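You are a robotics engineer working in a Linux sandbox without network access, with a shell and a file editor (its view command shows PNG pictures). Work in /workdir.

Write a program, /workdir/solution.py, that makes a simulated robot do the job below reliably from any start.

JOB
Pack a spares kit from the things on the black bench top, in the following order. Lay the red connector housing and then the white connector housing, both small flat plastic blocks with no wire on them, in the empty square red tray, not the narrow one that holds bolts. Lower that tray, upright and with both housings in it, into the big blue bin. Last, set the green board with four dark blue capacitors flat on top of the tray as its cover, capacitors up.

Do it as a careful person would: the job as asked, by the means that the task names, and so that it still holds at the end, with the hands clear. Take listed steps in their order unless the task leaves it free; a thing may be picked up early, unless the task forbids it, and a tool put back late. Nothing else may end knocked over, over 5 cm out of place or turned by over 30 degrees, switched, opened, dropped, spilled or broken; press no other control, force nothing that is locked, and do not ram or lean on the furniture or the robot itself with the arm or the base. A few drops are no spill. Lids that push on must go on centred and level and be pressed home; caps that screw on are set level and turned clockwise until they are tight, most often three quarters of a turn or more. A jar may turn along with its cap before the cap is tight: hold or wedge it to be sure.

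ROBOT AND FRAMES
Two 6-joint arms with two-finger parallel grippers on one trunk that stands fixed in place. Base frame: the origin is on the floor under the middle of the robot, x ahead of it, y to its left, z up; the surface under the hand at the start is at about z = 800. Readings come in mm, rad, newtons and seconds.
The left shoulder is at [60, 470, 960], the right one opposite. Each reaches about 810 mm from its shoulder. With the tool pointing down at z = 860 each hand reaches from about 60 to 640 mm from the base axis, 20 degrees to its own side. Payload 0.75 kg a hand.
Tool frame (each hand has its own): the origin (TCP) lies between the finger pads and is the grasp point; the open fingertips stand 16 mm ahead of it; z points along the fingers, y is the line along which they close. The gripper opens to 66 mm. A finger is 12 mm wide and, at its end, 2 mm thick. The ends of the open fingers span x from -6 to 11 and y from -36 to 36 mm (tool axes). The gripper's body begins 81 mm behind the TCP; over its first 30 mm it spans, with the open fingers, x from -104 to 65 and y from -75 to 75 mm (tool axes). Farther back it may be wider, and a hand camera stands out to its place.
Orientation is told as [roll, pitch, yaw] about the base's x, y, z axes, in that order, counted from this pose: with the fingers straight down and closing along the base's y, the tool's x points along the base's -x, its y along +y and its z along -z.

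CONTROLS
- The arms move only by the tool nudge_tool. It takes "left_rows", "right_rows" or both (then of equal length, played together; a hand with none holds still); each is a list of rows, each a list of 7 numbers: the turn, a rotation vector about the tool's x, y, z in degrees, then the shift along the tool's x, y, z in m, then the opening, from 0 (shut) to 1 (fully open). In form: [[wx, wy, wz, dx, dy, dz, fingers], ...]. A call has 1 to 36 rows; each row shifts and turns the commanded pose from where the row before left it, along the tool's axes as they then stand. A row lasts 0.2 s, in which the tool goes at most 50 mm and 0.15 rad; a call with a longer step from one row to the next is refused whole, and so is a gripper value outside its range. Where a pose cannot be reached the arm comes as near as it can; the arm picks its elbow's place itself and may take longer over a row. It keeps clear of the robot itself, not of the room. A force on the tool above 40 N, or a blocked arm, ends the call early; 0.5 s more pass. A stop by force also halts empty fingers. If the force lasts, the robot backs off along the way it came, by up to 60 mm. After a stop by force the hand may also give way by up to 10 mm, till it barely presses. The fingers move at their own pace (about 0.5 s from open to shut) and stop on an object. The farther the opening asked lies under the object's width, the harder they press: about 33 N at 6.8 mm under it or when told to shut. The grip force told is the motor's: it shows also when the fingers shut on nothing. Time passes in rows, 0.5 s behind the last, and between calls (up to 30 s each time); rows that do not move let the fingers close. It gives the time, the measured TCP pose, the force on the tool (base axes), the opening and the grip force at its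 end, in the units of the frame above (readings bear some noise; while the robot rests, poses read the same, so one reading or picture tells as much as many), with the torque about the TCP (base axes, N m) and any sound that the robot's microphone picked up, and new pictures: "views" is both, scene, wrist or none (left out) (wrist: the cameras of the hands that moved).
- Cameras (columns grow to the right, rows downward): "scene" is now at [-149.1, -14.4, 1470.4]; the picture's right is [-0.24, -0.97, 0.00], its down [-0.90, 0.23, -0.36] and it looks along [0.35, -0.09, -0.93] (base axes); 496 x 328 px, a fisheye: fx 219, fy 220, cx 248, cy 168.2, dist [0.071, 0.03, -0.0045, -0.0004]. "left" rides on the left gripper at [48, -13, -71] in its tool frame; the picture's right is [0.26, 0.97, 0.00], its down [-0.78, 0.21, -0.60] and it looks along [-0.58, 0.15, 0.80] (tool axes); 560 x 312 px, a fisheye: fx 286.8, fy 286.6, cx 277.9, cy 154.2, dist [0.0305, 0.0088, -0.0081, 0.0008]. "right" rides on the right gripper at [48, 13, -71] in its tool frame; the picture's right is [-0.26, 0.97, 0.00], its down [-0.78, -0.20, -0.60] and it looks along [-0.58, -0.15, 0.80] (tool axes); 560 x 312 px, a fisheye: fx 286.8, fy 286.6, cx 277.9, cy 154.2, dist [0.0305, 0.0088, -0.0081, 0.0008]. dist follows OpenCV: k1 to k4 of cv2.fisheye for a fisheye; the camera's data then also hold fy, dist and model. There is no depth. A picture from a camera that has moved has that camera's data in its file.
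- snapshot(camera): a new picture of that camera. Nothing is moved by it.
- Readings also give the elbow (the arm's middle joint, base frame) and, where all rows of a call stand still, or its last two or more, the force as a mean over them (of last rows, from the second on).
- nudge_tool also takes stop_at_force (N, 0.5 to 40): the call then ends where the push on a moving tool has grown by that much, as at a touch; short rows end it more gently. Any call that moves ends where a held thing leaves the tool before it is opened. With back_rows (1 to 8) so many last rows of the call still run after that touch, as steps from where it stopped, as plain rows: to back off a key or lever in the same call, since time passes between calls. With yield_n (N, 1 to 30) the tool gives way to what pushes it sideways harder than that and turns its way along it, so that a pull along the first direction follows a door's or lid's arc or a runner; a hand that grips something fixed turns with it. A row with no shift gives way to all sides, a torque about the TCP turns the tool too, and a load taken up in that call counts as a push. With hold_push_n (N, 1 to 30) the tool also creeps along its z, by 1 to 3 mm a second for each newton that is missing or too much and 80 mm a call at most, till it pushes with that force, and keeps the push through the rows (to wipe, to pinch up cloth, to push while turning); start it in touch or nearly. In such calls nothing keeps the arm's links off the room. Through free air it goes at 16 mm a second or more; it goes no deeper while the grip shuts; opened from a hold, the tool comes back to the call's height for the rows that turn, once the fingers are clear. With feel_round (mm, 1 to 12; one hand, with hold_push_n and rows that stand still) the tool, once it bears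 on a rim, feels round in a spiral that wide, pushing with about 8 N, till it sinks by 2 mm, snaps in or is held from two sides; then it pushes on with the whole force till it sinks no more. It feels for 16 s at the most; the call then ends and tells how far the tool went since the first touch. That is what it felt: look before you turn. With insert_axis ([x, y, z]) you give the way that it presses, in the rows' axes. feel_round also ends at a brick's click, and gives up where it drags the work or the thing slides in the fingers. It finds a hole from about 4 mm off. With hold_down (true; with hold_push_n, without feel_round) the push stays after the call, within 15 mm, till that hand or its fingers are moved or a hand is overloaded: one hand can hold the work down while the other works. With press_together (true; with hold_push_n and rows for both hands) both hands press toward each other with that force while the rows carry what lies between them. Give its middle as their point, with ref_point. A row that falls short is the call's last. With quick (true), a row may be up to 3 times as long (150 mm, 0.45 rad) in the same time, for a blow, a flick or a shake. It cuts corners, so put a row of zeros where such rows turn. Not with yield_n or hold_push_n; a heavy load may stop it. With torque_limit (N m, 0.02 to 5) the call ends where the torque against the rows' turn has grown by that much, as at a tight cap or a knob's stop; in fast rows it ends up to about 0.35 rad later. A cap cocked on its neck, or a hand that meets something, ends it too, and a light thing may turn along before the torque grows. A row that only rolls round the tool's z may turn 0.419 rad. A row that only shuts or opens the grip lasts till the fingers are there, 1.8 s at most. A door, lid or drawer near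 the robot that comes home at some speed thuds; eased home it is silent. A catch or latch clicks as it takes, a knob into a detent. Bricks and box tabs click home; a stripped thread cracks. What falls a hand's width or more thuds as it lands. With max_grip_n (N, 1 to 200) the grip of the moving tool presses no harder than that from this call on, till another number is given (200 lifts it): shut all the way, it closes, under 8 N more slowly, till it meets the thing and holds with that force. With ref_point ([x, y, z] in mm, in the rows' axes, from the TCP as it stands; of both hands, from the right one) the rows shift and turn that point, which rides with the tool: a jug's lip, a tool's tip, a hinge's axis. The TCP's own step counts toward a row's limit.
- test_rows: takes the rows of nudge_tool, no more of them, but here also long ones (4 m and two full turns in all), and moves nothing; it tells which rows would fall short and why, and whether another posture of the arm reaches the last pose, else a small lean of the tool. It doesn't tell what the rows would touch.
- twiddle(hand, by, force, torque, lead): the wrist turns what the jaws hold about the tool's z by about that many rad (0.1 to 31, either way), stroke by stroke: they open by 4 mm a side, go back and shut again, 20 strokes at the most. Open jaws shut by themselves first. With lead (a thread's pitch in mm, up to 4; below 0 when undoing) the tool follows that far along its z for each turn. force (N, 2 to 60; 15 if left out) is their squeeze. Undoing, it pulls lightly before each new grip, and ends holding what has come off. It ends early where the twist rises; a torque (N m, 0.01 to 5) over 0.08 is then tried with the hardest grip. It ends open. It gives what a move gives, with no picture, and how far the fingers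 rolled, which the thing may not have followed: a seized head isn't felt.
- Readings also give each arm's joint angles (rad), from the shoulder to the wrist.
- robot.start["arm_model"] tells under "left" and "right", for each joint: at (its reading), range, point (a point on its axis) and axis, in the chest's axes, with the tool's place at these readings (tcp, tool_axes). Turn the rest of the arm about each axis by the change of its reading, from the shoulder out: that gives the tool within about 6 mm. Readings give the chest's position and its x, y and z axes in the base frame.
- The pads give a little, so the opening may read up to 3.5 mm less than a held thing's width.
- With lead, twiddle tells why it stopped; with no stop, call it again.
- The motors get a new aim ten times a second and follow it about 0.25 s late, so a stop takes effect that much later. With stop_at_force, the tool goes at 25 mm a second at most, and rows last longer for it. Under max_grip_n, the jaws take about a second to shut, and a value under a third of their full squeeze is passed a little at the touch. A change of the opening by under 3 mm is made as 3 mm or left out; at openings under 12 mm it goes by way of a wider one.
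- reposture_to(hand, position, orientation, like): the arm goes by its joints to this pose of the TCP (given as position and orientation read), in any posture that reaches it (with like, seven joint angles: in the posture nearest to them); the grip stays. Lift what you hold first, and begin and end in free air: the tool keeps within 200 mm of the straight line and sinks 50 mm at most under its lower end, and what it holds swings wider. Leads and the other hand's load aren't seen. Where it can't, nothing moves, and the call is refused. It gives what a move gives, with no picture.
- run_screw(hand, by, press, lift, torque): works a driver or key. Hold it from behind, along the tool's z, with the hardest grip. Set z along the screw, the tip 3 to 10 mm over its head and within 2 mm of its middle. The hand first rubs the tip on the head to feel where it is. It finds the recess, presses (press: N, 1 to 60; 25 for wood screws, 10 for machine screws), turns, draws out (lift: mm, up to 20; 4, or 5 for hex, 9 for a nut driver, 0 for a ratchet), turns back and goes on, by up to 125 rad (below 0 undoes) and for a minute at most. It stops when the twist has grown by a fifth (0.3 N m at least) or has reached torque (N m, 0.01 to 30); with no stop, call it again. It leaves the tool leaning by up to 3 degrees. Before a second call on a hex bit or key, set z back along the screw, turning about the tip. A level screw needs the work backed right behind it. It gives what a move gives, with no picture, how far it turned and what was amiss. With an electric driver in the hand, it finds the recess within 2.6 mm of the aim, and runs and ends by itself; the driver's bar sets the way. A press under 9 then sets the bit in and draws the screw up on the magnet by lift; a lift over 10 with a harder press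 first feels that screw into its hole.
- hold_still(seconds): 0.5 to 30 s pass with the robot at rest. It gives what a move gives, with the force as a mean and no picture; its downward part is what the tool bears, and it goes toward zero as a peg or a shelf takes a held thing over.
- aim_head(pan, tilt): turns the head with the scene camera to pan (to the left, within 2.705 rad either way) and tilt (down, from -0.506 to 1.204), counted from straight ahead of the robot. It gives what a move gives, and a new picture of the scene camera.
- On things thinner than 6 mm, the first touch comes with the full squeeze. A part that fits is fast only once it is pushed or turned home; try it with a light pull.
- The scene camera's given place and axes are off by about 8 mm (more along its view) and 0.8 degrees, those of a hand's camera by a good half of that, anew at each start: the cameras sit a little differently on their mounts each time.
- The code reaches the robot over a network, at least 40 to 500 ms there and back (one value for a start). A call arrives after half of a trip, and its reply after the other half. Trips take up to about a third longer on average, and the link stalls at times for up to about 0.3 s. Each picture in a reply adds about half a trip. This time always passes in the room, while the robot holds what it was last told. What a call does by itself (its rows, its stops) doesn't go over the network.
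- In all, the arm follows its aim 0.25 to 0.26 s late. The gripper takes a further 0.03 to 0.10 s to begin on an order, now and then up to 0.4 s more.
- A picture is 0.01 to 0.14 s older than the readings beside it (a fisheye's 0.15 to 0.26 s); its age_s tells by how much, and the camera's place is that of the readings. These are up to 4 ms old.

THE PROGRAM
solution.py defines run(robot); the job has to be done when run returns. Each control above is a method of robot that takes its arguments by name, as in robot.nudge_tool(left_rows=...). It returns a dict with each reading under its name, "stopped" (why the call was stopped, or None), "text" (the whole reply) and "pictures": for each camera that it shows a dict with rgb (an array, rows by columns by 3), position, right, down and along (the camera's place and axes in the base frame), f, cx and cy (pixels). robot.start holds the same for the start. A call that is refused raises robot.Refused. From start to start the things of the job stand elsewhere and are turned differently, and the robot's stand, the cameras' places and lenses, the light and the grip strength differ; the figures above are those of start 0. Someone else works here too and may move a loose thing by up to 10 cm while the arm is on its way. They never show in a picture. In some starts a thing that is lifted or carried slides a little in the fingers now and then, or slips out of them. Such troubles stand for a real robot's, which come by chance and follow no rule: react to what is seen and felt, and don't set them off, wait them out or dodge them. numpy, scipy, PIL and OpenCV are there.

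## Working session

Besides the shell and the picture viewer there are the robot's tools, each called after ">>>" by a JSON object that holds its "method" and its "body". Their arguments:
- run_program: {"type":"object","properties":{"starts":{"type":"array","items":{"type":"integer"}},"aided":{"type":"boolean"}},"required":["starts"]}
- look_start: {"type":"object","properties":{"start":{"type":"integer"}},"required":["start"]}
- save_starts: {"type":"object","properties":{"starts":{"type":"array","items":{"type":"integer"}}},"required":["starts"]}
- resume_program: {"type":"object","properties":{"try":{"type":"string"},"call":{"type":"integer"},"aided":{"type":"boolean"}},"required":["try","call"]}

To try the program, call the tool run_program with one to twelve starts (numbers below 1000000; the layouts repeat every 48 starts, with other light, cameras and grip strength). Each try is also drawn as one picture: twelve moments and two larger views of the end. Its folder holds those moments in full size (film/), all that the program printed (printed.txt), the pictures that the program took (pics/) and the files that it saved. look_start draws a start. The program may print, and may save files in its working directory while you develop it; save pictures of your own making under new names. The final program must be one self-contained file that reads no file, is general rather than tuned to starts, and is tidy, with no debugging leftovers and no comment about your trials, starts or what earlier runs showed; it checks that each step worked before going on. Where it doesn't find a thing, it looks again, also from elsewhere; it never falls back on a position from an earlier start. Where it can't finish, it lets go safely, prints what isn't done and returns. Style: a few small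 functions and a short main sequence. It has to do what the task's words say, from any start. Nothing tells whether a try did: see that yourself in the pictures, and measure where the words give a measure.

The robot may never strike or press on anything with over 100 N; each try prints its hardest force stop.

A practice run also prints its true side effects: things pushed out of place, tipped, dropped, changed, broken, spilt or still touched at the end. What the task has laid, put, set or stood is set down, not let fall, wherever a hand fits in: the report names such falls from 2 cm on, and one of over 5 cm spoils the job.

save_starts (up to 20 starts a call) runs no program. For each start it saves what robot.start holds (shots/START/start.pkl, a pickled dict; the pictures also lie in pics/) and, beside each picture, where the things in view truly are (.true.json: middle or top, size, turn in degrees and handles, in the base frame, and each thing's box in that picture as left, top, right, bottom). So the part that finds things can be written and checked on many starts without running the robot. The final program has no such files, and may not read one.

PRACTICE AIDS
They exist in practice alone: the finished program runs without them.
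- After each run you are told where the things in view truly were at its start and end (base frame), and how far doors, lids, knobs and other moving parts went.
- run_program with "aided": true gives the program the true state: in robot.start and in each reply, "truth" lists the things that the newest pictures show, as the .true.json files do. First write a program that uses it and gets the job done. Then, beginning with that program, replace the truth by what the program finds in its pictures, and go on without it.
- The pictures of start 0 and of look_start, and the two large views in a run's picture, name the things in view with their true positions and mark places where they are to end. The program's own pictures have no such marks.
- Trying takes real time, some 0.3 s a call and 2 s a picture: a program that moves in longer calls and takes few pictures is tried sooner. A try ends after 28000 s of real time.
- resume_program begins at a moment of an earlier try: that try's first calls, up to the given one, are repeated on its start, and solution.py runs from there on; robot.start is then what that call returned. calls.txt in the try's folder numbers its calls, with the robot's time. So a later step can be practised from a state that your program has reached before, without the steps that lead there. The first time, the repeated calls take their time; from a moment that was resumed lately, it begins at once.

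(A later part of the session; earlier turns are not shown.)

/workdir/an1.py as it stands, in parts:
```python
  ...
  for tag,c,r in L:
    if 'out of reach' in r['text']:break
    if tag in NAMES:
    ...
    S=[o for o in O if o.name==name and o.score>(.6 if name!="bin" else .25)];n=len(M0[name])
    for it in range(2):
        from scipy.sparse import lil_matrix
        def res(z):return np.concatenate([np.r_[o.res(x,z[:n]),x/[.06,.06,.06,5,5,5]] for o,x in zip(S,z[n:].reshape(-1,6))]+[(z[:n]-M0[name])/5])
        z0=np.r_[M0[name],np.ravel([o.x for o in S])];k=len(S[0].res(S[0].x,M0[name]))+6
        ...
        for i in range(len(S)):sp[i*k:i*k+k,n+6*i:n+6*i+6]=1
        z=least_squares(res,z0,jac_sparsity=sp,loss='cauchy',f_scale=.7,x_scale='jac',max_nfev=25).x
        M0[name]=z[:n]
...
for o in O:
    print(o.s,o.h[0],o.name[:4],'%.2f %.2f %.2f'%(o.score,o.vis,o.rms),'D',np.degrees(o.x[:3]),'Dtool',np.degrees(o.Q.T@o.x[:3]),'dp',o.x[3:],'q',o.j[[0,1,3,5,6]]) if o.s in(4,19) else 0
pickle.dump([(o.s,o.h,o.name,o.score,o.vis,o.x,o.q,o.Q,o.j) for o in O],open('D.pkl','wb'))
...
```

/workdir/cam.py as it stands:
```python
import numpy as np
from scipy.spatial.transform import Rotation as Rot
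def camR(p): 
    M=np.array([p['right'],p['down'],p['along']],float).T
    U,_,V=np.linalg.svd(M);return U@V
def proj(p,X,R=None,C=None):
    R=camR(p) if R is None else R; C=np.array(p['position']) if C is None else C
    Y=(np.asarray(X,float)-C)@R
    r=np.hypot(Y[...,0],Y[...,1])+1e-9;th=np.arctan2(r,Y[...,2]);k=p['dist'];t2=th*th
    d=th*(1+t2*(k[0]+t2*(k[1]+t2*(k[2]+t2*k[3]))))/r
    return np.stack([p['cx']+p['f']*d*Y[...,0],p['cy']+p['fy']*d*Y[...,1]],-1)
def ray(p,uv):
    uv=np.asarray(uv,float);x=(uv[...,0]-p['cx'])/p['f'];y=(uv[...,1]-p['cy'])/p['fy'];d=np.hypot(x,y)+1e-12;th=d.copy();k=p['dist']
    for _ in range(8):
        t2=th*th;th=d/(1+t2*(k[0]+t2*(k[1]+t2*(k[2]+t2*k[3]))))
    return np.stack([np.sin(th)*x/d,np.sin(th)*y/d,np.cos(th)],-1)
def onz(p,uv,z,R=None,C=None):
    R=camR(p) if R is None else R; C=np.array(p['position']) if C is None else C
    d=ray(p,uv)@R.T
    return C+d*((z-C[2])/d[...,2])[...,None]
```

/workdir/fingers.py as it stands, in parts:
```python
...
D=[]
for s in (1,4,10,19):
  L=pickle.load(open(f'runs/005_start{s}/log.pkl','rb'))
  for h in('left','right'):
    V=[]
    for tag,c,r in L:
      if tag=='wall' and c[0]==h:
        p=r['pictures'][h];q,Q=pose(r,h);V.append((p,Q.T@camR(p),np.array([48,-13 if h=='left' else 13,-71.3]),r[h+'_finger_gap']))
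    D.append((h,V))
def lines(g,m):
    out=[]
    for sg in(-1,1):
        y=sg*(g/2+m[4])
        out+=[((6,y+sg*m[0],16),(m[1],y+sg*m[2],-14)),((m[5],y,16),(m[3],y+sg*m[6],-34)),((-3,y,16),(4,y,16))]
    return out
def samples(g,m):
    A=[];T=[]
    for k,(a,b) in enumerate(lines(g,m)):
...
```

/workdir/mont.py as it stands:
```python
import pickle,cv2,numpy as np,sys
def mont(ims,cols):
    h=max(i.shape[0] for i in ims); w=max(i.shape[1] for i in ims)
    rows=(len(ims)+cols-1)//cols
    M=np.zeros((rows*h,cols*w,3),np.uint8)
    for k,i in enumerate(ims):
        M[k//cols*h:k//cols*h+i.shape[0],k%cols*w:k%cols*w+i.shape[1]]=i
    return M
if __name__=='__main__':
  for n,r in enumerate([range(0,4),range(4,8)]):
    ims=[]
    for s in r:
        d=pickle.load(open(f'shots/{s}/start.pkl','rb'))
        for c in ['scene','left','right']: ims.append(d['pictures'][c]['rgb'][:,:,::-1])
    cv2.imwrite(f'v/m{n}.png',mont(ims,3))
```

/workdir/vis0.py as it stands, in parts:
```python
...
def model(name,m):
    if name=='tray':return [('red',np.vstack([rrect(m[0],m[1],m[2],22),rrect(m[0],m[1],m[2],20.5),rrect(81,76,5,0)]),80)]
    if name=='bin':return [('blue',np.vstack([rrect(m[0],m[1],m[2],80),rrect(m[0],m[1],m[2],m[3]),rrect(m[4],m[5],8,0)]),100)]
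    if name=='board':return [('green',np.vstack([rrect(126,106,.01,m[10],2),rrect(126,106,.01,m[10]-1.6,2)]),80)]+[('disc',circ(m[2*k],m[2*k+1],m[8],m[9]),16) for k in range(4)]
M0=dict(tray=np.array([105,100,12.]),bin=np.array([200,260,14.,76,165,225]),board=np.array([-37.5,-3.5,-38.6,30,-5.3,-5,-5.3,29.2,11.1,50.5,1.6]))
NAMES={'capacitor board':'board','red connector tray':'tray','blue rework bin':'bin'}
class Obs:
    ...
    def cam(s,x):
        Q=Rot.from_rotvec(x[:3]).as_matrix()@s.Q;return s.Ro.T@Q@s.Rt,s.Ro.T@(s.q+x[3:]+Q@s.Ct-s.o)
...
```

View /workdir/v/b.png

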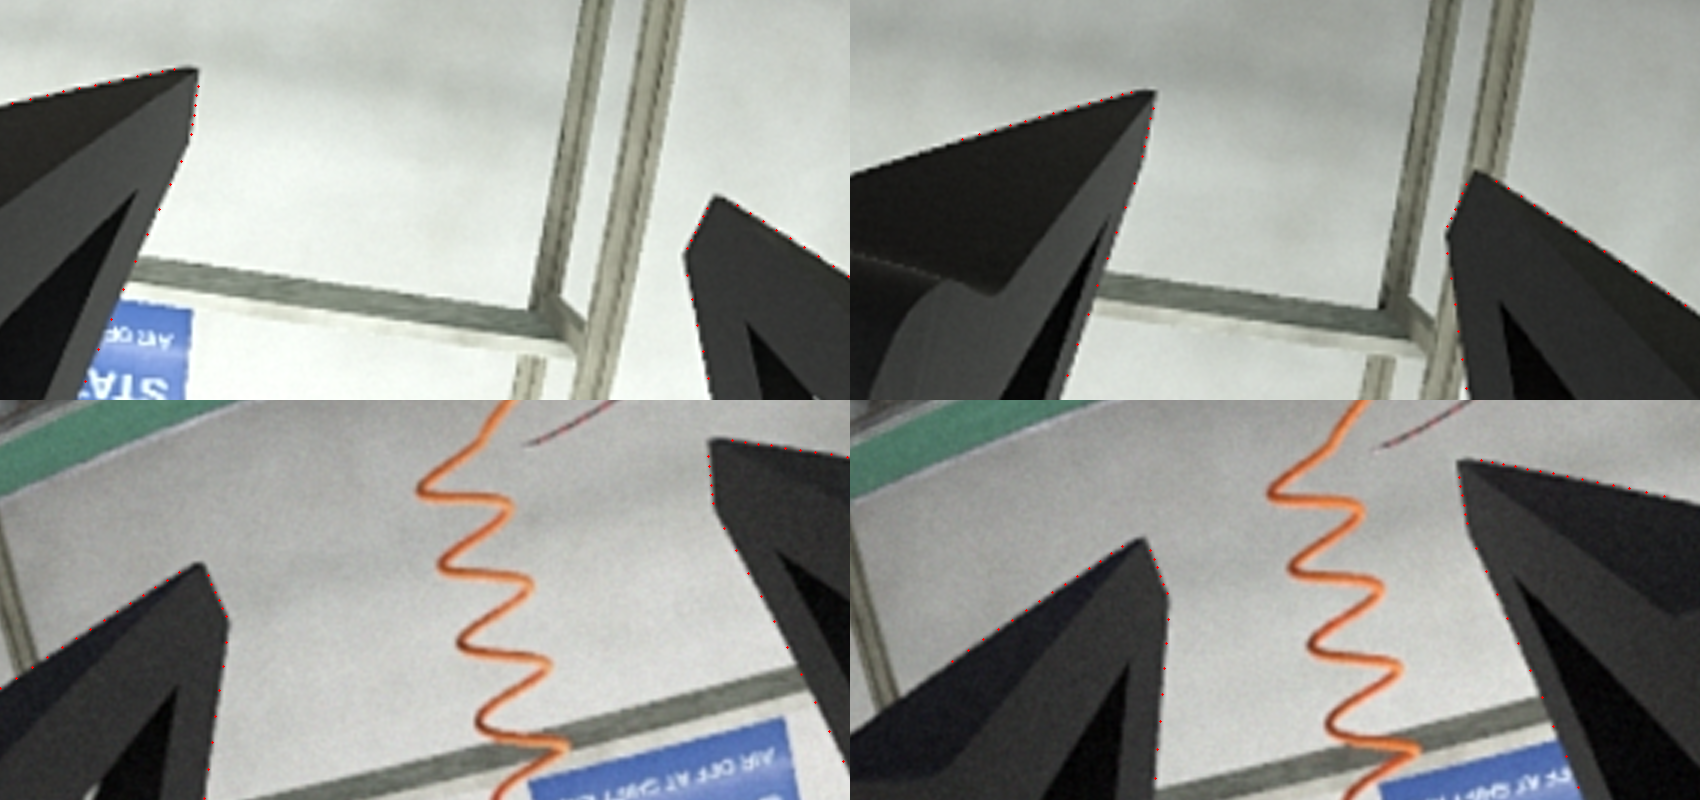

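```bash
cd /workdir; python3 - <<'E'
import pickle
L=pickle.load(open('runs/005_start4/log.pkl','rb'))
for tag,c,r in L:
    if 'out of reach' in r['text']:print(tag,[l for l in r['text'].split('\n') if 'out of reach' in l])
    if tag=='blue rework bin':print([(t['name'],'centre' in t) for t in r['truth'] if 'bin' in t['name']])
E
sed -i "s/    if 'out of reach' in r\['text'\]:break/    if 'out of reach' in r['text'] and s!=4:break/" an1.py; sed -i 's/    for it in range(2):/    if not S:continue\n    for it in range(2):/' an1.py;  python3 an1.py
```

```text
up ['left hand out of reach, approached as far as the arm can: row 10 (row 10: the arm is stretched; short by 7.0 mm and 0.122 rad)']
park ['left hand out of reach, approached as far as the arm can: row 12 (row 12: joint 6 at its end (1 is at the shoulder); short by 41.0 mm and 0.087 rad)']
[('blue rework bin', True)]
[('blue rework bin', True)]
[('blue rework bin', True)]
[('blue rework bin', True)]
[('blue rework bin', True)]
[('blue rework bin', True)]
[('blue rework bin', True)]
tray [105.1 100.2  16.6]
bin [200.7 259.2  17.6  77.4 165.  225. ]
board [-37.8  -3.5 -38.8  30.2  -5.   -5.5  -5.   29.2  11.3  50.4   1.6]
4 l boar 0.94 0.76 0.45 D [ 2.3 -2.3 -3.7] Dtool [-0.2  3.2  3.7] dp [ 2.9  2.  -1.2] q [ 0.6  0.5  1.3  1.3 -1.7]
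4 l boar 0.93 0.85 0.43 D [ 2.2 -2.1 -3.7] Dtool [-2.3  2.1  3.6] dp [ 1.1  2.7 -2.2] q [ 0.6  0.4  1.3  1.4 -0.9]
4 l boar 0.97 0.84 0.29 D [ 1.9 -2.1 -4.1] Dtool [-2.9 -0.3  4.1] dp [-0.4  1.5 -2. ] q [ 0.7  0.4  1.5  1.2 -0. ]
4 l boar 0.98 0.57 0.22 D [ 2.4 -2.7 -3.8] Dtool [-2.4 -0.5  4.6] dp [-1.4  0.6 -3.4] q [ 0.7  0.2  1.7  1.  -0. ]
4 l boar 0.92 0.74 0.39 D [ 1.6 -2.3 -4.1] Dtool [-1.4 -2.5  4.1] dp [-1.3  0.1 -1.9] q [0.8 0.4 1.4 1.3 0.8]
4 l boar 0.95 0.80 0.44 D [ 1.5 -2.7 -3.6] Dtool [ 1.2 -2.9  3.6] dp [-1.2 -1.6 -1.7] q [0.8 0.5 1.2 1.4 1.7]
4 l boar 0.96 0.75 0.37 D [ 2.  -2.5 -3.4] Dtool [ 2.7 -1.7  3.4] dp [ 1.2 -3.9 -1.3] q [0.7 0.6 1.1 1.4 2.4]
4 l tray 1.00 0.81 0.21 D [ 2.1 -3.3 -2.9] Dtool [-0.1  3.1  3.8] dp [ -3.6  -9.4 -19.8] q [ 0.9  0.8  0.8  1.3 -1.7]
4 l tray 1.00 0.71 0.26 D [ 1.8 -3.3 -2.9] Dtool [-2.5  2.   3.5] dp [  1.9 -10.6 -22.8] q [ 0.9  0.8  0.8  1.4 -0.9]
4 l tray 1.00 0.78 0.20 D [ 1.7 -2.8 -3.1] Dtool [-3.  -0.2  3.3] dp [  7.7  -7.2 -20.4] q [ 1.   0.9  0.7  1.5 -0. ]
4 l tray 1.00 0.56 0.18 D [ 2.  -3.1 -3.3] Dtool [-2.7 -0.2  4.1] dp [  8.1  -9.3 -24.7] q [ 1.   0.6  1.   1.2 -0. ]
4 l tray 1.00 0.71 0.22 D [ 1.3 -2.8 -3.4] Dtool [-1.4 -2.2  3.8] dp [  9.9  -1.8 -20.2] q [1.  0.8 0.8 1.3 0.8]
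4 l tray 1.00 0.89 0.22 D [ 1.7 -2.7 -3.1] Dtool [ 0.2 -2.2  3.8] dp [  8.2   1.7 -22.2] q [1.  0.8 0.8 1.3 1.7]
4 l tray 1.00 0.80 0.20 D [ 2.1 -2.9 -2.8] Dtool [ 1.5 -1.6  4. ] dp [  2.4   2.  -22.6] q [1.  0.8 0.8 1.1 2.4]
4 r tray 0.99 0.90 0.25 D [ 1.   1.6 -2.5] Dtool [-0.2 -1.9  2.5] dp [ -5.3   3.8 -19.1] q [ 0.8  0.8  0.8  1.5 -1.7]
4 r tray 1.00 0.75 0.26 D [ 0.9  2.  -2.2] Dtool [-2.  -1.1  2.2] dp [  1.1   6.1 -21.7] q [ 0.8  0.7  0.9  1.5 -0.8]
4 r tray 1.00 0.81 0.24 D [ 0.7  1.9 -2.7] Dtool [-2.1  0.7  2.6] dp [  6.    3.1 -16.5] q [0.9 0.7 1.1 1.4 0. ]
4 r tray 1.00 0.62 0.17 D [ 1.3  1.8 -2.7] Dtool [-1.4  0.1  3.2] dp [  6.8   4.5 -23.1] q [0.9 0.4 1.4 1.1 0. ]
4 r tray 1.00 0.70 0.24 D [ 0.2  1.4 -2.6] Dtool [-0.4  1.4  2.6] dp [  7.6  -1.2 -19.1] q [0.9 0.7 1.  1.4 0.8]
4 r tray 1.00 0.97 0.24 D [ 0.2  1.4 -2.4] Dtool [0.8 1.1 2.5] dp [  5.8  -5.9 -23.2] q [1.  0.8 0.8 1.5 1.7]
4 r tray 1.00 0.80 0.24 D [ 0.6  1.1 -2.3] Dtool [0.8 0.4 2.5] dp [  0.   -7.9 -21.2] q [0.9 0.8 0.8 1.4 2.4]
4 r bin 0.97 0.60 0.35 D [ 0.7  1.4 -3. ] Dtool [-0.7 -1.5  3. ] dp [ -2.2   6.5 -13.6] q [ 0.4  0.   1.7  1.5 -1.9]
4 r bin 0.98 0.60 0.28 D [ 0.8  0.5 -3.1] Dtool [-0.6 -0.7  3.1] dp [ -2.5   9.  -15.9] q [ 0.4 -0.2  1.8  1.6 -1. ]
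4 r bin 1.00 0.51 0.25 D [ 0.9  0.6 -3.4] Dtool [-1.2 -0.   3.4] dp [  0.3   5.2 -15.4] q [ 0.6 -0.3  2.   1.5 -0. ]
4 r bin 1.00 0.53 0.19 D [ 1.9  1.5 -2.6] Dtool [-1.6  0.1  3.2] dp [  6.    4.8 -20.3] q [ 0.6 -0.5  2.   1.4  0. ]
4 r bin 1.00 0.57 0.28 D [ 1.3  0.8 -2.8] Dtool [-1.1  1.   2.8] dp [  1.4  -2.4 -16.4] q [ 0.8 -0.3  1.9  1.5  1. ]
4 r bin 1.00 0.63 0.24 D [ 1.8  1.  -2.7] Dtool [-0.1  2.   2.7] dp [  0.5  -8.9 -15.8] q [ 0.9 -0.   1.6  1.6  1.9]
4 r bin 1.00 0.60 0.29 D [ 1.8  1.3 -2.9] Dtool [1.6 1.5 2.9] dp [ -1.3  -9.1 -13. ] q [0.8 0.2 1.4 1.6 2.5]
19 l boar 0.88 0.84 0.53 D [-1.6 -0.   5.1] Dtool [-0.9 -1.3 -5.1] dp [1.3 2.  0.6] q [ 0.4  0.1  2.   1.1 -1.7]
19 l boar 0.87 0.81 0.59 D [-0.9  0.5  4.9] Dtool [ 0.7 -0.9 -4.8] dp [-0.5  0.2  1.6] q [ 0.5 -0.   2.   1.2 -0.9]
19 l boar 0.92 0.62 0.52 D [-1.   0.3  5.2] Dtool [ 1.  -0.3 -5.2] dp [-4.2 -0.7  0.9] q [ 0.5 -0.1  2.1  1.1 -0. ]
19 l boar 0.88 0.57 0.59 D [-2.   0.9  5. ] Dtool [ 0.7 -0.3 -5.4] dp [-2.9 -1.6 -0.7] q [ 0.5 -0.3  2.2  0.9 -0. ]
19 l boar 0.97 0.56 0.44 D [-1.1  0.8  5.3] Dtool [ 0.9  1.  -5.3] dp [-3.5 -3.   0.3] q [ 0.6 -0.   2.1  1.1  0.9]
19 l boar 0.85 0.54 0.78 D [-0.9  1.1  4.9] Dtool [-0.4  1.3 -4.9] dp [-1.  -5.5 -0.5] q [0.6 0.  1.9 1.2 1.7]
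19 l boar 0.90 0.53 0.64 D [-1.   0.6  5. ] Dtool [-0.8  0.9 -5. ] dp [ 0.2 -5.1 -1. ] q [0.6 0.1 1.9 1.1 2.4]
19 l tray 1.00 0.75 0.23 D [-1.8  1.1  4.5] Dtool [-0.8 -1.9 -4.5] dp [ -5.4  -6.4 -19.1] q [ 0.8  0.8  0.8  1.5 -1.7]
19 l tray 1.00 0.93 0.24 D [-1.   0.9  4.4] Dtool [ 0.8 -1.3 -4.4] dp [ -0.4  -8.7 -21.1] q [ 0.9  0.7  0.9  1.5 -0.9]
19 l tray 1.00 0.71 0.22 D [-0.8  0.4  4.8] Dtool [ 1.  -0.4 -4.8] dp [  3.5  -5.5 -17. ] q [ 0.9  0.7  1.1  1.4 -0. ]
19 l tray 1.00 0.66 0.22 D [-1.   1.1  5.2] Dtool [ 0.1 -0.1 -5.4] dp [  5.2  -9.  -22.2] q [0.9 0.4 1.4 1.1 0. ]
19 l tray 1.00 0.93 0.21 D [-1.2  0.7  4.7] Dtool [ 1.3  0.5 -4.7] dp [  5.3   0.4 -19.8] q [1.  0.7 1.  1.4 0.8]
19 l tray 1.00 0.81 0.24 D [-1.5  0.7  4.3] Dtool [ 0.7  1.3 -4.4] dp [  1.9   5.1 -23.6] q [1.  0.8 0.8 1.5 1.7]
19 l tray 1.00 0.91 0.24 D [-2.1  1.2  4.4] Dtool [-0.5  1.7 -4.7] dp [ -2.3   6.3 -21.1] q [0.9 0.8 0.8 1.4 2.4]
19 r tray 1.00 0.70 0.22 D [ 1.8  1.2 -2.8] Dtool [ 0.9 -1.4  3.1] dp [ -5.8   9.  -15.1] q [ 0.9  0.9  0.7  1.3 -1.7]
19 r tray 1.00 0.65 0.15 D [ 1.5  1.  -2.9] Dtool [-0.4 -1.5  3.1] dp [ -1.8  10.3 -17.7] q [ 0.9  0.8  0.8  1.4 -0.9]
19 r tray 1.00 0.70 0.19 D [ 1.9  1.1 -2.8] Dtool [-1.8 -0.9  2.9] dp [  2.7   7.2 -17.1] q [ 1.   0.8  0.8  1.5 -0. ]
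19 r tray 1.00 0.60 0.19 D [ 2.3  1.1 -3. ] Dtool [-1.4 -1.3  3.5] dp [  3.3   7.7 -20.2] q [ 1.   0.6  1.1  1.2 -0. ]
19 r tray 1.00 0.72 0.20 D [ 2.   1.2 -2.8] Dtool [-1.9  0.7  3. ] dp [  4.3   2.1 -16.9] q [1.  0.8 0.8 1.4 0.8]
19 r tray 1.00 0.84 0.21 D [ 2.5  1.5 -2.7] Dtool [-1.2  2.1  3.2] dp [  2.8  -2.6 -18.2] q [1.  0.8 0.8 1.3 1.7]
19 r tray 1.00 0.89 0.22 D [ 3.1  2.4 -2.6] Dtool [1.1 2.7 3.7] dp [ -0.3  -4.  -17. ] q [1.  0.8 0.8 1.2 2.4]
```

```bash
cd /workdir; sed -i 's/tray=np.array(\[105,100,12.\]),bin=np.array(\[200,260,14.,76,165,225\])/tray=np.array([118,112.5,18.5]),bin=np.array([212,272,18.,77,180,240])/' vis0.py; python3 - <<'E'
s=open('an1.py').read()
s=s.replace("x/[.06,.06,.06,5,5,5]] for o,x","x/[.06,.06,.06,8,8,8]] for o,x").replace("loss='cauchy',f_scale=.7,x_scale='jac',max_nfev=25","loss='soft_l1',f_scale=.7,x_scale='jac',max_nfev=40,tr_options=dict(atol=1e-10,btol=1e-10,maxiter=3000)")
s=s.replace("if o.s in(4,19) else 0","if 0 else 0")
s+='''
for s in (1,4,10,19):
  for h in('left','right'):
    for n in M0:
        X=np.array([np.r_[np.degrees(o.x[:3]),o.x[3:],o.Q.T@o.x[3:]] for o in O if o.s==s and o.h==h and o.name==n and o.score>.8])
        if len(X):print(s,h[0],n[:4],len(X),X.mean(0),X.std(0))
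o=[o for o in O if o.s==4 and o.name=='tray'][2];R,C=o.cam(o.x)
def ortho(o,z,W,f):
    R,C=o.cam(o.x);g=(np.arange(2*W*f)-W*f)/f;X=np.dstack([*np.meshgrid(g,g),np.full((len(g),)*2,z)]);u=proj(o.p,X,R,C).astype(np.float32)
    im=cv2.remap(o.p['rgb'][:,:,::-1],u[...,0],u[...,1],cv2.INTER_CUBIC)
    for k in range(-W//10*10,W+1,10):
        for l in range(-W//10*10,W+1,10):cv2.circle(im,(int((k+W)*f),int((l+W)*f)),1,(255,255,255),-1)
    return im
ob=[o for o in O if o.s==4 and o.name=='bin'][3]
cv2.imwrite('v/b.png',mont([ortho(o,22,70,4),ortho(o,3,70,4),ortho(ob,3,140,2)],3))
'''
open('an1.py','w').write(s)
E
python3 an1.py
```

```text
tray [118.1 113.2  18.9]
bin [213.8 273.4  19.2  78.6 180.  240. ]
board [-37.6  -4.  -38.6  30.   -4.6  -6.   -4.6  29.   11.4  50.8   2.6]
1 l tray 7 [-2.8  2.1  3.6 -1.7  0.9 -0.8  2.7 -0.6  0.7] [0.1 0.3 0.3 1.4 1.7 0.5 0.8 0.8 0.3]
1 l boar 7 [-2.5  1.7  4.6 -4.2 -2.   0.9  3.9 -1.6 -1. ] [0.3 0.2 0.2 2.1 2.4 0.4 2.6 2.5 0.3]
1 r tray 7 [ 1.4 -1.3  2.5 -2.   2.8  3.7  1.5  1.4 -2.3] [0.2 0.5 0.3 1.7 1.4 1.4 3.8 2.8 0.6]
4 l tray 7 [ 2.  -3.  -3.1  0.3 -2.  -3.5  1.4  0.1  3.9] [0.1 0.2 0.1 1.3 1.7 0.5 1.5 1.3 0.3]
4 l boar 7 [ 2.4 -2.2 -3.7  0.5 -0.8 -1.1  2.8 -0.2  1.1] [0.2 0.3 0.2 2.  2.8 0.6 1.6 1.4 0.5]
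4 r tray 7 [ 0.8  1.6 -2.5 -0.1 -2.3 -1.2  2.3 -0.7  1.1] [0.1 0.2 0.1 1.2 1.5 0.5 1.5 1.1 0.2]
4 r bin 7 [ 1.3  1.2 -2.9 -1.9 -0.6 -1.5  2.2  0.4  1.4] [0.2 0.3 0.2 1.4 1.  0.6 1.  1.2 0.5]
10 l tray 7 [-1.4  0.2 -3.5 -1.7 -0.9 -1.   2.2 -0.2  1. ] [0.2 0.4 0.1 1.4 1.6 0.3 1.3 1.1 0.2]
10 l boar 6 [-1.3 -0.6 -2.9 -2.3 -0.7  0.2  3.7 -0.7 -0.4] [0.3 0.2 0.1 2.  2.6 0.1 1.2 0.8 0.5]
10 r tray 7 [-2.3 -3.3  5.  -1.8  2.9 -3.1  2.   0.4  3.4] [0.4 0.5 0.2 1.3 1.9 0.7 2.7 2.  0.3]
19 l tray 7 [-1.5  1.   4.6 -2.2 -0.2 -2.3  2.4 -0.8  2.3] [0.3 0.3 0.2 1.3 1.4 0.3 1.  1.3 0.3]
19 l boar 7 [-1.8  0.5  5.  -1.9 -0.5 -0.   3.7 -0.6 -0.1] [0.5 0.3 0.1 2.  2.7 0.5 0.8 0.7 0.3]
19 r tray 7 [ 2.1  1.6 -2.8 -2.8  1.2  1.   2.3  1.1 -1. ] [0.2 0.3 0.1 1.5 1.3 0.7 2.1 1.5 0.4]
```

View /workdir/v/b.png

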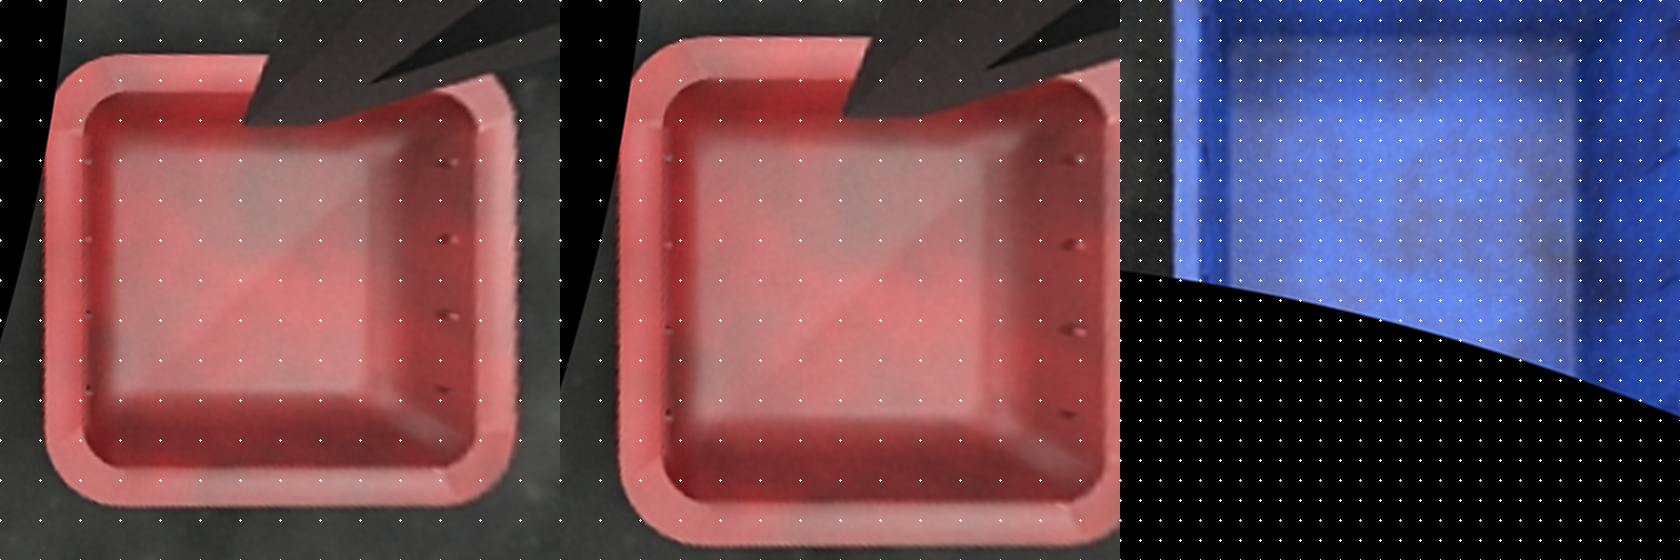

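```bash
cd /workdir; mkdir -p src; cat > src/a_geom.py <<'E'
"""Pack a spares kit: two housings into the tray, the tray into the bin, the board on top.

Lengths are in mm, angles in rad, poses are 4 x 4 matrices in the base frame.
A thing's pose has its origin in the middle of its underside.
"""
import itertools

import cv2
import numpy as np
from numpy.linalg import inv, norm
from scipy.optimize import least_squares
from scipy.spatial.transform import Rotation

BENCH = 800.0                           # height of the bench top
BENCH_AREA = ((150, 650), (-560, 560))  # x and y spans in which loose things are sought
TIP = 16.0                              # fingertips ahead of the TCP
WRIST = 200.0                           # wrist centre behind the TCP
REACH = 590.0                           # shoulder to wrist centre, short of a stretched arm
WIDEST = 66.0                           # full opening of the gripper
DOWN = np.diag([-1.0, 1.0, -1.0, 1.0])  # fingers down, closing along y


class Failed(Exception):
    """A step did not work."""


# ---------------------------------------------------------------- geometry

def shift(x=0.0, y=0.0, z=0.0):
    pose = np.eye(4)
    pose[:3, 3] = x, y, z
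    return pose


def turn(x=0.0, y=0.0, z=0.0):
    pose = np.eye(4)
    pose[:3, :3] = Rotation.from_rotvec([x, y, z]).as_matrix()
    return pose


def about(point, rotation):
    return shift(*point) @ rotation @ shift(*-point)


def rotvec(pose):
    return Rotation.from_matrix(pose[:3, :3]).as_rotvec()


def apply(pose, points):
    return np.asarray(points, float) @ pose[:3, :3].T + pose[:3, 3]


def wrap(angle, period=2 * np.pi):
    return (angle + period / 2) % period - period / 2


def lean_of(axis):
    """Rotation vector that takes the vertical onto this axis."""
    side = np.cross([0, 0, 1], axis)
    return side / (norm(side) + 1e-12) * np.arctan2(norm(side), axis[2])


def yaw_of(pose):
    level = turn(*-lean_of(pose[:3, 2])) @ pose
    return np.arctan2(level[1, 0], level[0, 0])


def apart(a, b):
    """Level distance between two poses."""
    return norm(a[:2, 3] - b[:2, 3])


def ring(length, width, radius, z, centre=(0, 0)):
    """Points round a level rectangle with rounded corners."""
    points = []
    for quarter, corner in enumerate([(1, 1), (-1, 1), (-1, -1), (1, -1)]):
        middle = centre + np.multiply(corner, (length / 2 - radius, width / 2 - radius))
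        for angle in (quarter + np.linspace(0, 1, 5 if radius else 1)) * np.pi / 2:
            points.append([*(middle + radius * np.array([np.cos(angle), np.sin(angle)])), z])
    return np.array(points)


def prism(length, width, radius, low, high, centre=(0, 0)):
    return np.vstack([ring(length, width, radius, z, centre) for z in (low, high)])


def both_fingers(points, gap):
    """One finger's points, given from its pad outward, for both sides of the gap."""
    return [(np.array(points, float) + (0, gap / 2, 0)) * (1, side, 1) for side in (1, -1)]


E
cat > src/b_shapes.py <<'E'
# ---------------------------------------------------------------- what the things look like

# Each colour is a function of red, green and blue, with the levels for "surely not" and "surely".
COLOURS = {
    "red": (lambda r, g, b: r - g, 15, 45),
    "pink": (lambda r, g, b: r + b - 2 * g, 30, 100),
    "white": (lambda r, g, b: np.minimum(np.minimum(r, g), b), 95, 160),
    "blue": (lambda r, g, b: b - r, 25, 60),
    "green": (lambda r, g, b: g - b / 2, 48, 75),
    "violet": (lambda r, g, b: b - g, 20, 50),
    "lid": (lambda r, g, b: g - b, -50, -20),
    "dark": (lambda r, g, b: -np.clip(np.maximum(np.maximum(r, g), b), 75, 135), -135, -75),
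}


class Shape:
    """A thing's model.

    parts: (colour, corner points of a convex body, number of outline samples)
    faces: (colour, level outline, width of the unlike border round it), for the coarse search
    blocks: (centre, half size) of boxes that the hand has to keep clear of
    masts: convex bodies that hide the outline of the first part
    """

    def __init__(self, name, parts, faces=(), blocks=(), masts=(), period=np.pi, lowest=-1.0):
        self.name, self.parts, self.faces, self.blocks = name, parts, faces, blocks
        self.masts, self.period, self.lowest = masts, period, lowest


def housing_shape(name, colour):
    return Shape(name, [(colour, prism(28, 14, 0, 0, 9), 40)], [(colour, ring(30, 16, 0, 7), 9)],
                 [((0, 0, 4.5), (14, 7, 4.5))])


def walls(length, width, thickness, height):
    along = [((0, side * (width - thickness) / 2, height / 2), (length / 2, thickness / 2, height / 2))
             for side in (1, -1)]
    across = [((side * (length - thickness) / 2, 0, height / 2), (thickness / 2, width / 2, height / 2))
              for side in (1, -1)]
    return along + across


FLOOR, TRAY_HEIGHT, BIN_HEIGHT, BOARD_HEIGHT = 3.0, 22.0, 80.0, 51.0
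CAPACITORS = np.array([(-37.6, -4.0), (-38.6, 30.0), (-4.6, -6.0), (-4.6, 29.0)])
CLUSTER = CAPACITORS.mean(axis=0)

RED = housing_shape("red housing", "pink")
WHITE = housing_shape("white housing", "white")
TRAY = Shape("tray",
             [("red", np.vstack([prism(118, 113, 19, 20.5, TRAY_HEIGHT), ring(81, 76, 5, 0)]), 80)],
             [("red", ring(118, 113, 19, TRAY_HEIGHT), 14)], walls(118, 113, 16, TRAY_HEIGHT))
BIN = Shape("bin",
            [("blue", np.vstack([prism(214, 274, 19, 78.5, BIN_HEIGHT), ring(180, 240, 8, 0)]), 100)],
            [("blue", ring(214, 274, 19, BIN_HEIGHT), 20)], walls(214, 274, 14, BIN_HEIGHT))
BOARD = Shape("board",
              [("green", prism(126, 106, 0, 1, 2.6), 80)]
              + [("lid", ring(22.8, 22.8, 11.4, 50.8, centre), 16) for centre in CAPACITORS],
              [("green", ring(126, 106, 0, 2), 12), ("violet", ring(66, 66, 16, 48, CLUSTER), 12)],
              [((0, 0, 10), (63, 53, 10)), ((*CLUSTER, 25.5), (33, 33, 25.5))],
              [prism(35, 35, 17.5, 2, 52, centre) for centre in CAPACITORS], 2 * np.pi)
THINGS = (RED, WHITE, TRAY, BIN, BOARD)

FINGER_END = [(6, 2, 16), (6, 0, 16), (-3.8, 0, 16), (12.1, 14.9, -14), (-21.5, 4.9, -34)]
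FINGER_FRONT = FINGER_END + [(15, 21, -28), (15, 3, -28), (-21.5, 25, -34)]
FINGER_BACK = [(x, y, z) for x in (17, -30) for y, z in ((3, -28), (36, -28), (3, -60), (45, -60))]
FINGERS = Shape("fingers", [("dark", end, 60) for end in both_fingers(FINGER_END, WIDEST)], lowest=-13)


E
cat > src/c_vision.py <<'E'
# ---------------------------------------------------------------- seeing

def camera_pose(picture):
    pose = shift(*picture["position"])
    axes = np.column_stack([picture["right"], picture["down"], picture["along"]])
    pose[:3, :3] = Rotation.from_matrix(axes).as_matrix()
    return pose


class View:
    """A picture with its camera's pose, and the bodies that block its sight."""

    def __init__(self, picture, camera, screens=()):
        self.picture, self.camera = picture, camera
        self.rgb = cv2.split(cv2.GaussianBlur(picture["rgb"].astype(np.float32), (0, 0), 0.7))
        self.hidden = self.cover(screens)

    def project(self, points):
        lens = self.picture
        x, y, z = np.moveaxis(apply(inv(self.camera), points), -1, 0)
        off_axis = np.hypot(x, y) + 1e-9
        angle = np.minimum(np.arctan2(off_axis, z), 1.6)
        scale = angle * np.polyval([*lens["dist"][::-1], 1], angle ** 2) / off_axis
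        return np.stack([lens["cx"] + lens["f"] * scale * x, lens["cy"] + lens["fy"] * scale * y], -1)

    def cover(self, bodies):
        """Mask of the pixels on or next to these convex bodies."""
        mask = np.zeros(self.rgb[0].shape, np.uint8)
        share = np.linspace(0, 0.5, 3)[:, None, None, None]
        for body in bodies:
            pixels = self.project((body[:, None] * share + body * (1 - share)).reshape(-1, 3))
            cv2.fillConvexPoly(mask, cv2.convexHull(pixels.round().astype(np.int32)), 1)
        return cv2.dilate(mask, np.ones((7, 7), np.uint8))

    def colour(self, name):
        return COLOURS[name][0](*self.rgb)

    def likeness(self, name):
        """From -1 (not this colour) to 1 (this colour)."""
        low, high = COLOURS[name][1:]
        return np.clip(2 * (self.colour(name) - low) / (high - low) - 1, -1, 1)


def sample(image, pixels, outside=0.0):
    pixels = np.atleast_3d(pixels.T).T.astype(np.float32) if pixels.ndim == 2 else pixels.astype(np.float32)
    return cv2.remap(image, pixels[..., 0], pixels[..., 1], cv2.INTER_LINEAR, borderValue=outside)
E
cat > src/c_vision.py <<'E'
# ---------------------------------------------------------------- seeing

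def camera_pose(picture):
    pose = shift(*picture["position"])
    axes = np.column_stack([picture["right"], picture["down"], picture["along"]])
    pose[:3, :3] = Rotation.from_matrix(axes).as_matrix()
    return pose


class View:
    """A picture with its camera's pose, and the bodies that block its sight."""

    def __init__(self, picture, camera, screens=()):
        self.picture, self.camera = picture, camera
        self.rgb = cv2.split(cv2.GaussianBlur(picture["rgb"].astype(np.float32), (0, 0), 0.7))
        self.clear = self.uncovered(screens)

    def project(self, points):
        lens = self.picture
        x, y, z = np.moveaxis(apply(inv(self.camera), points), -1, 0)
        off_axis = np.hypot(x, y) + 1e-9
        angle = np.minimum(np.arctan2(off_axis, z), 1.6)
        scale = angle * np.polyval([*lens["dist"][::-1], 1], angle ** 2) / off_axis
        return np.stack([lens["cx"] + lens["f"] * scale * x, lens["cy"] + lens["fy"] * scale * y], -1)

    def uncovered(self, bodies):
        """Mask of the pixels away from these convex bodies and from the picture's edge."""
        mask = np.ones(self.rgb[0].shape, np.float32)
        share = np.linspace(0, 0.5, 3)[:, None, None, None]
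        for body in bodies:
            pixels = self.project((body[:, None] * share + body * (1 - share)).reshape(-1, 3))
            cv2.fillConvexPoly(mask, cv2.convexHull(pixels.round().astype(np.int32)), 0)
        return cv2.erode(mask, np.ones((5, 5), np.uint8), borderValue=0)

    def colour(self, name):
        return COLOURS[name][0](*self.rgb)

    def likeness(self, name):
        """From -1 (not this colour) to 1 (this colour); 0 where the sight is blocked."""
        low, high = COLOURS[name][1:]
        return np.clip(2 * (self.colour(name) - low) / (high - low) - 1, -1, 1) * self.clear


def sample(image, pixels):
    """The image's values at these places, 0 outside it."""
    grid = pixels.reshape(len(pixels), -1, 2).astype(np.float32)
    return cv2.remap(image, grid, None, cv2.INTER_LINEAR).reshape(pixels.shape[:-1])


def stencil(outline, border, yaw, cell):
    """Weights that reward a face's colour inside its outline and punish it in the border."""
    half = int((norm(outline[:, :2], axis=1).max() + border) / cell) + 2
    inside = np.zeros((2 * half + 1,) * 2, np.uint8)
    corners = apply(turn(z=yaw), outline)[:, :2] / cell + half
    cv2.fillConvexPoly(inside, (corners * 16).round().astype(np.int32), 1, shift=4)
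    around = (cv2.distanceTransform(1 - inside, cv2.DIST_L2, 3) * cell <= border) & (inside == 0)
    return (inside / inside.sum() - around / around.sum()).astype(np.float32) / 2


def search(view, shape, area, level, count=1):
    """The best places for a shape that stands at this level, as (score, pose), by colour alone."""
    cell = np.clip(np.ptp(shape.faces[0][1][:, 0]) / 40, 1.5, 5)
    margin = int(norm(shape.faces[0][1][:, :2], axis=1).max() / cell) + 8
    xs, ys = (np.arange(low - margin * cell, high + margin * cell, cell) for low, high in area)
    yaws = np.arange(0, shape.period, np.radians(7.5))
    scores = np.zeros((len(yaws), len(ys), len(xs)), np.float32)
    for colour, outline, border in shape.faces:
        ground = np.stack(np.broadcast_arrays(xs, ys[:, None], level + outline[0, 2]), -1)
        plan = sample(view.likeness(colour), view.project(ground))
        for score, yaw in zip(scores, yaws):
            weights = stencil(outline, border, yaw, cell) / len(shape.faces)
            score += cv2.filter2D(plan, -1, weights, borderType=cv2.BORDER_CONSTANT)
    scores, xs, ys = scores[:, margin:-margin, margin:-margin], xs[margin:-margin], ys[margin:-margin]
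    found = []
    for _ in range(count):
        k, j, i = np.unravel_index(scores.argmax(), scores.shape)
        found.append((float(scores[k, j, i]), shift(xs[i], ys[j], level) @ turn(z=yaws[k])))
        scores[:, np.hypot(xs - xs[i], ys[:, None] - ys[j]) < 30] = -1
    return found


def silhouette(body, eye, count):
    """Evenly spread points on a convex body's outline as seen from the eye, with their tangents."""
    sight = body - eye
    ahead = sight.mean(axis=0) / norm(sight.mean(axis=0))
    right = np.cross(np.eye(3)[np.abs(ahead).argmin()], ahead)
    flat = np.column_stack([sight @ right, sight @ np.cross(ahead, right)]) / (sight @ ahead)[:, None]
    start = cv2.convexHull(1000 * flat.astype(np.float32), returnPoints=False).ravel()
    end = np.roll(start, -1)
    marks = np.r_[0, np.cumsum(norm(flat[end] - flat[start], axis=1))]
    where = np.interp((np.arange(count) + 0.5) / count * marks[-1], marks, np.arange(len(marks)))
    side = where.astype(int)
    tangents = body[end[side]] - body[start[side]]
    return body[start[side]] + tangents * (where - side)[:, None], tangents


def match_edges(view, shape, pose, span):
    """For each outline sample in sight: its point, the edge pixel within span, its normal, its strength."""
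    steps = np.arange(-span - 1, span + 1.01, 0.25)
    matches = []
    for index, (colour, body, count) in enumerate(shape.parts):
        points, tangents = silhouette(body, (inv(pose) @ view.camera)[:3, 3], count)
        pixels = view.project(apply(pose, points))
        normals = (view.project(apply(pose, points + 0.01 * tangents)) - pixels)[:, ::-1] * (1, -1)
        normals /= norm(normals, axis=1, keepdims=True) + 1e-12
        clear = view.clear * view.uncovered([apply(pose, mast) for mast in shape.masts if index == 0])
        lines = pixels[:, None] + normals[:, None] * steps[:, None]
        profiles = sample(view.colour(colour), lines)
        falls = (profiles[:, :-8] - profiles[:, 8:]) * (sample(clear, lines[:, 4:-4]) > 0.99)
        best = (falls * (1 - 0.4 * (steps[4:-4] / (span + 2)) ** 2)).argmax(axis=1)
        edges = pixels + normals * steps[best + 4, None]
        seen = (sample(clear, pixels) > 0.99) & (points[:, 2] > shape.lowest)
        matches.append([column[seen] for column in (points, edges, normals, falls.max(axis=1))])
    return [np.concatenate(column) for column in zip(*matches)]


def fit(view, shape, guess, pivot, spread, spans=(14, 8, 4, 2, 2)):
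    """Lay the shape's outline on the picture's edges.

    spread: how far the guess may be off, in turns about the pivot and in shifts.
    Returns the pose, the share of the visible outline that fits and the share that is visible.
    """
    def posed(change):
        change = change * spread
        return shift(*change[3:]) @ about(pivot, turn(*change[:3])) @ guess

    def misfit(change):
        return ((view.project(apply(posed(change), points)) - edges) * normals).sum(axis=1)

    def cost(change):
        return np.r_[weights * misfit(change), change]

    change = np.zeros(6)
    for span in spans:
        points, edges, normals, strength = match_edges(view, shape, posed(change), span)
        if len(points) < 8:
            return guess, 0.0, 0.0
        for _ in range(3):
            weights = (strength > 10) / np.hypot(max(0.7, span / 4), misfit(change))
            change = least_squares(cost, change, method="lm", max_nfev=20).x
    fitting = (strength > 10) & (np.abs(misfit(change)) < 1.2)
    return posed(change), fitting.mean(), len(points) / sum(part[2] for part in shape.parts)


E
cat > t_scene.py <<'E'
import pickle,json,time
exec(''.join(open('src/'+f).read() for f in('a_geom.py','b_shapes.py','c_vision.py')))
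np.set_printoptions(suppress=True,precision=1,linewidth=170)
TN={'tray':'red connector tray','bin':'blue rework bin','board':'capacitor board','red housing':'connector housing','white housing':'connector housing'}
for s in range(32):
    d=pickle.load(open(f'shots/{s}/start.pkl','rb'));p=d['pictures']['scene'];v=View(p,camera_pose(p))
    T=[t for c in('scene','left','right') for t in json.load(open(f'shots/{s}/pics/000_{c}.true.json'))['things'] if 'centre' in t]
    o='%2d'%s;t0=time.time()
    for sh in THINGS:
        f=search(v,sh,BENCH_AREA,BENCH,2);P=f[0][1]
        t=min([t for t in T if t['name']==TN[sh.name]],key=lambda t:norm(P[:2,3]-t['centre'][:2]))
        o+=' | %s %.2f %.2f %3.0f %4.0f'%(sh.name[:3],f[0][0],f[1][0],norm(P[:2,3]-t['centre'][:2]),np.degrees(wrap(yaw_of(P)-np.radians(t['yaw']),sh.period)))
    print(o,'%.1f'%(time.time()-t0))
E
python3 t_scene.py
```

```text
 0 | red 0.73 0.27  19   -2 | whi 0.78 0.50  16    4 | tra 0.71 0.49  21   -3 | bin 0.59 0.58  43  -84 | boa 0.39 0.28  22    4 1.4
 1 | red 0.76 0.24  17   -6 | whi 0.80 0.62  17   -4 | tra 0.72 0.47  21   89 | bin 0.72 0.69  14   -1 | boa 0.33 0.25  18    0 1.8
 2 | red 0.71 0.38   8   -9 | whi 0.73 0.42  10    2 | tra 0.80 0.49   8    1 | bin 0.66 0.66  20    3 | boa 0.30 0.25   9   -3 1.4
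 3 | red 0.67 0.33  37   15 | whi 0.79 0.37  35    8 | tra 0.69 0.47  38   -6 | bin 0.66 0.58  45  -88 | boa 0.25 0.22  31   -2 1.6
 4 | red 0.73 0.29  13    7 | whi 0.78 0.51  13   -2 | tra 0.82 0.47  12   -3 | bin 0.80 0.68  12   -1 | boa 0.29 0.23   9   -2 1.3
 5 | red 0.72 0.28  16   10 | whi 0.77 0.62  16    4 | tra 0.70 0.45  19   -1 | bin 0.70 0.60  36  -90 | boa 0.30 0.23  15   -4 1.3
 6 | red 0.66 0.23  26    2 | whi 0.78 0.57  30    4 | tra 0.72 0.47  28   -2 | bin 0.65 0.63  42    4 | boa 0.33 0.32  21   -3 1.3
 7 | red 0.68 0.28  10  -21 | whi 0.79 0.53  10    1 | tra 0.77 0.56  11   -4 | bin 0.64 0.61  28  -84 | boa 0.39 0.32   8    2 1.3
 8 | red 0.68 0.22  11   -4 | whi 0.76 0.50  12    5 | tra 0.81 0.46  11   -3 | bin 0.77 0.70  22    0 | boa 0.27 0.22   9   -2 1.2
 9 | red 0.73 0.23  12    0 | whi 0.77 0.56  12   -2 | tra 0.73 0.50  13    1 | bin 0.70 0.69  30    0 | boa 0.40 0.31  13    1 1.2
10 | red 0.72 0.21   7   -5 | whi 0.76 0.51   6   -5 | tra 0.79 0.51   8   -1 | bin 0.55 0.55  32    0 | boa 0.26 0.24   7    3 1.3
11 | red 0.74 0.41  19    8 | whi 0.79 0.62  18    2 | tra 0.60 0.59 238   50 | bin 0.70 0.59   9    0 | boa 0.41 0.37  16   -0 1.3
12 | red 0.73 0.25   3    5 | whi 0.78 0.46   3   -7 | tra 0.78 0.49   6    3 | bin 0.73 0.69   6   -3 | boa 0.33 0.27  11    1 1.2
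13 | red 0.67 0.26  12    7 | whi 0.75 0.39  11    5 | tra 0.76 0.46  14    0 | bin 0.67 0.64   6   -2 | boa 0.27 0.26  22   10 1.2
14 | red 0.75 0.24  13    3 | whi 0.79 0.49  13    1 | tra 0.81 0.47  14   -1 | bin 0.70 0.53  13   -3 | boa 0.35 0.27  10   -3 1.2
15 | red 0.71 0.30  29    7 | whi 0.77 0.56  31   -3 | tra 0.63 0.59  45   89 | bin 0.66 0.63  32   89 | boa 0.38 0.30  24    2 1.2
16 | red 0.68 0.23  19   -5 | whi 0.77 0.54  17   -2 | tra 0.82 0.49  14    0 | bin 0.71 0.62  14   -0 | boa 0.38 0.25  17    1 1.2
17 | red 0.69 0.22  11   16 | whi 0.77 0.51  11   -1 | tra 0.74 0.45  13    0 | bin 0.70 0.63   6   -5 | boa 0.28 0.21  11   -1 1.2
18 | red 0.69 0.36  10    7 | whi 0.81 0.51   4    2 | tra 0.66 0.59   4  -90 | bin 0.74 0.72  32    0 | boa 0.29 0.26   7   -3 1.5
19 | red 0.71 0.33  16   -2 | whi 0.80 0.59  15    2 | tra 0.74 0.49  14   -4 | bin 0.70 0.65  13   -3 | boa 0.41 0.29  17   -2 1.3
20 | red 0.72 0.31   3  -15 | whi 0.76 0.48   3    0 | tra 0.89 0.45   5   -2 | bin 0.70 0.65  10    3 | boa 0.45 0.36  10    2 1.2
21 | red 0.74 0.27   2    2 | whi 0.74 0.49   1    2 | tra 0.79 0.48   2   -2 | bin 0.65 0.63  39   87 | boa 0.38 0.33   2   -0 1.2
22 | red 0.70 0.29   8   16 | whi 0.80 0.61   8    1 | tra 0.85 0.46  12    2 | bin 0.72 0.66  13    0 | boa 0.46 0.31  11   -1 1.4
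23 | red 0.67 0.25   4   -5 | whi 0.79 0.55   2   -4 | tra 0.81 0.50   5    0 | bin 0.68 0.66   4   -2 | boa 0.43 0.31   8    3 1.5
24 | red 0.74 0.23   8    2 | whi 0.76 0.45  12   -2 | tra 0.86 0.48  14    2 | bin 0.76 0.63  36   -2 | boa 0.35 0.26  23    5 1.7
25 | red 0.71 0.23  16    0 | whi 0.79 0.55  14    2 | tra 0.81 0.45  14   -2 | bin 0.68 0.59  10    1 | boa 0.35 0.27  15   -5 1.2
26 | red 0.74 0.23  14   -8 | whi 0.76 0.55  16   -4 | tra 0.74 0.50  18   -4 | bin 0.64 0.58  24   -2 | boa 0.32 0.31 522   81 1.2
27 | red 0.69 0.34  13   14 | whi 0.79 0.55   6    4 | tra 0.75 0.49  14    0 | bin 0.75 0.60  21    2 | boa 0.46 0.31  14    3 1.2
28 | red 0.74 0.32  12   -0 | whi 0.79 0.57  11    2 | tra 0.82 0.53  12    3 | bin 0.69 0.65   5   -3 | boa 0.40 0.34  13    1 1.4
29 | red 0.70 0.33  20   -6 | whi 0.78 0.58  17   -1 | tra 0.85 0.55  17    0 | bin 0.71 0.63   9   -3 | boa 0.34 0.22  23    2 1.3
30 | red 0.69 0.25  16   -7 | whi 0.80 0.49  16   -4 | tra 0.79 0.48  15   -2 | bin 0.68 0.60  46    3 | boa 0.41 0.33  16   -2 1.2
31 | red 0.70 0.34  22    3 | whi 0.81 0.61  18    4 | tra 0.78 0.46  21   -1 | bin 0.65 0.61  46   -6 | boa 0.35 0.26  23    3 1.3
```

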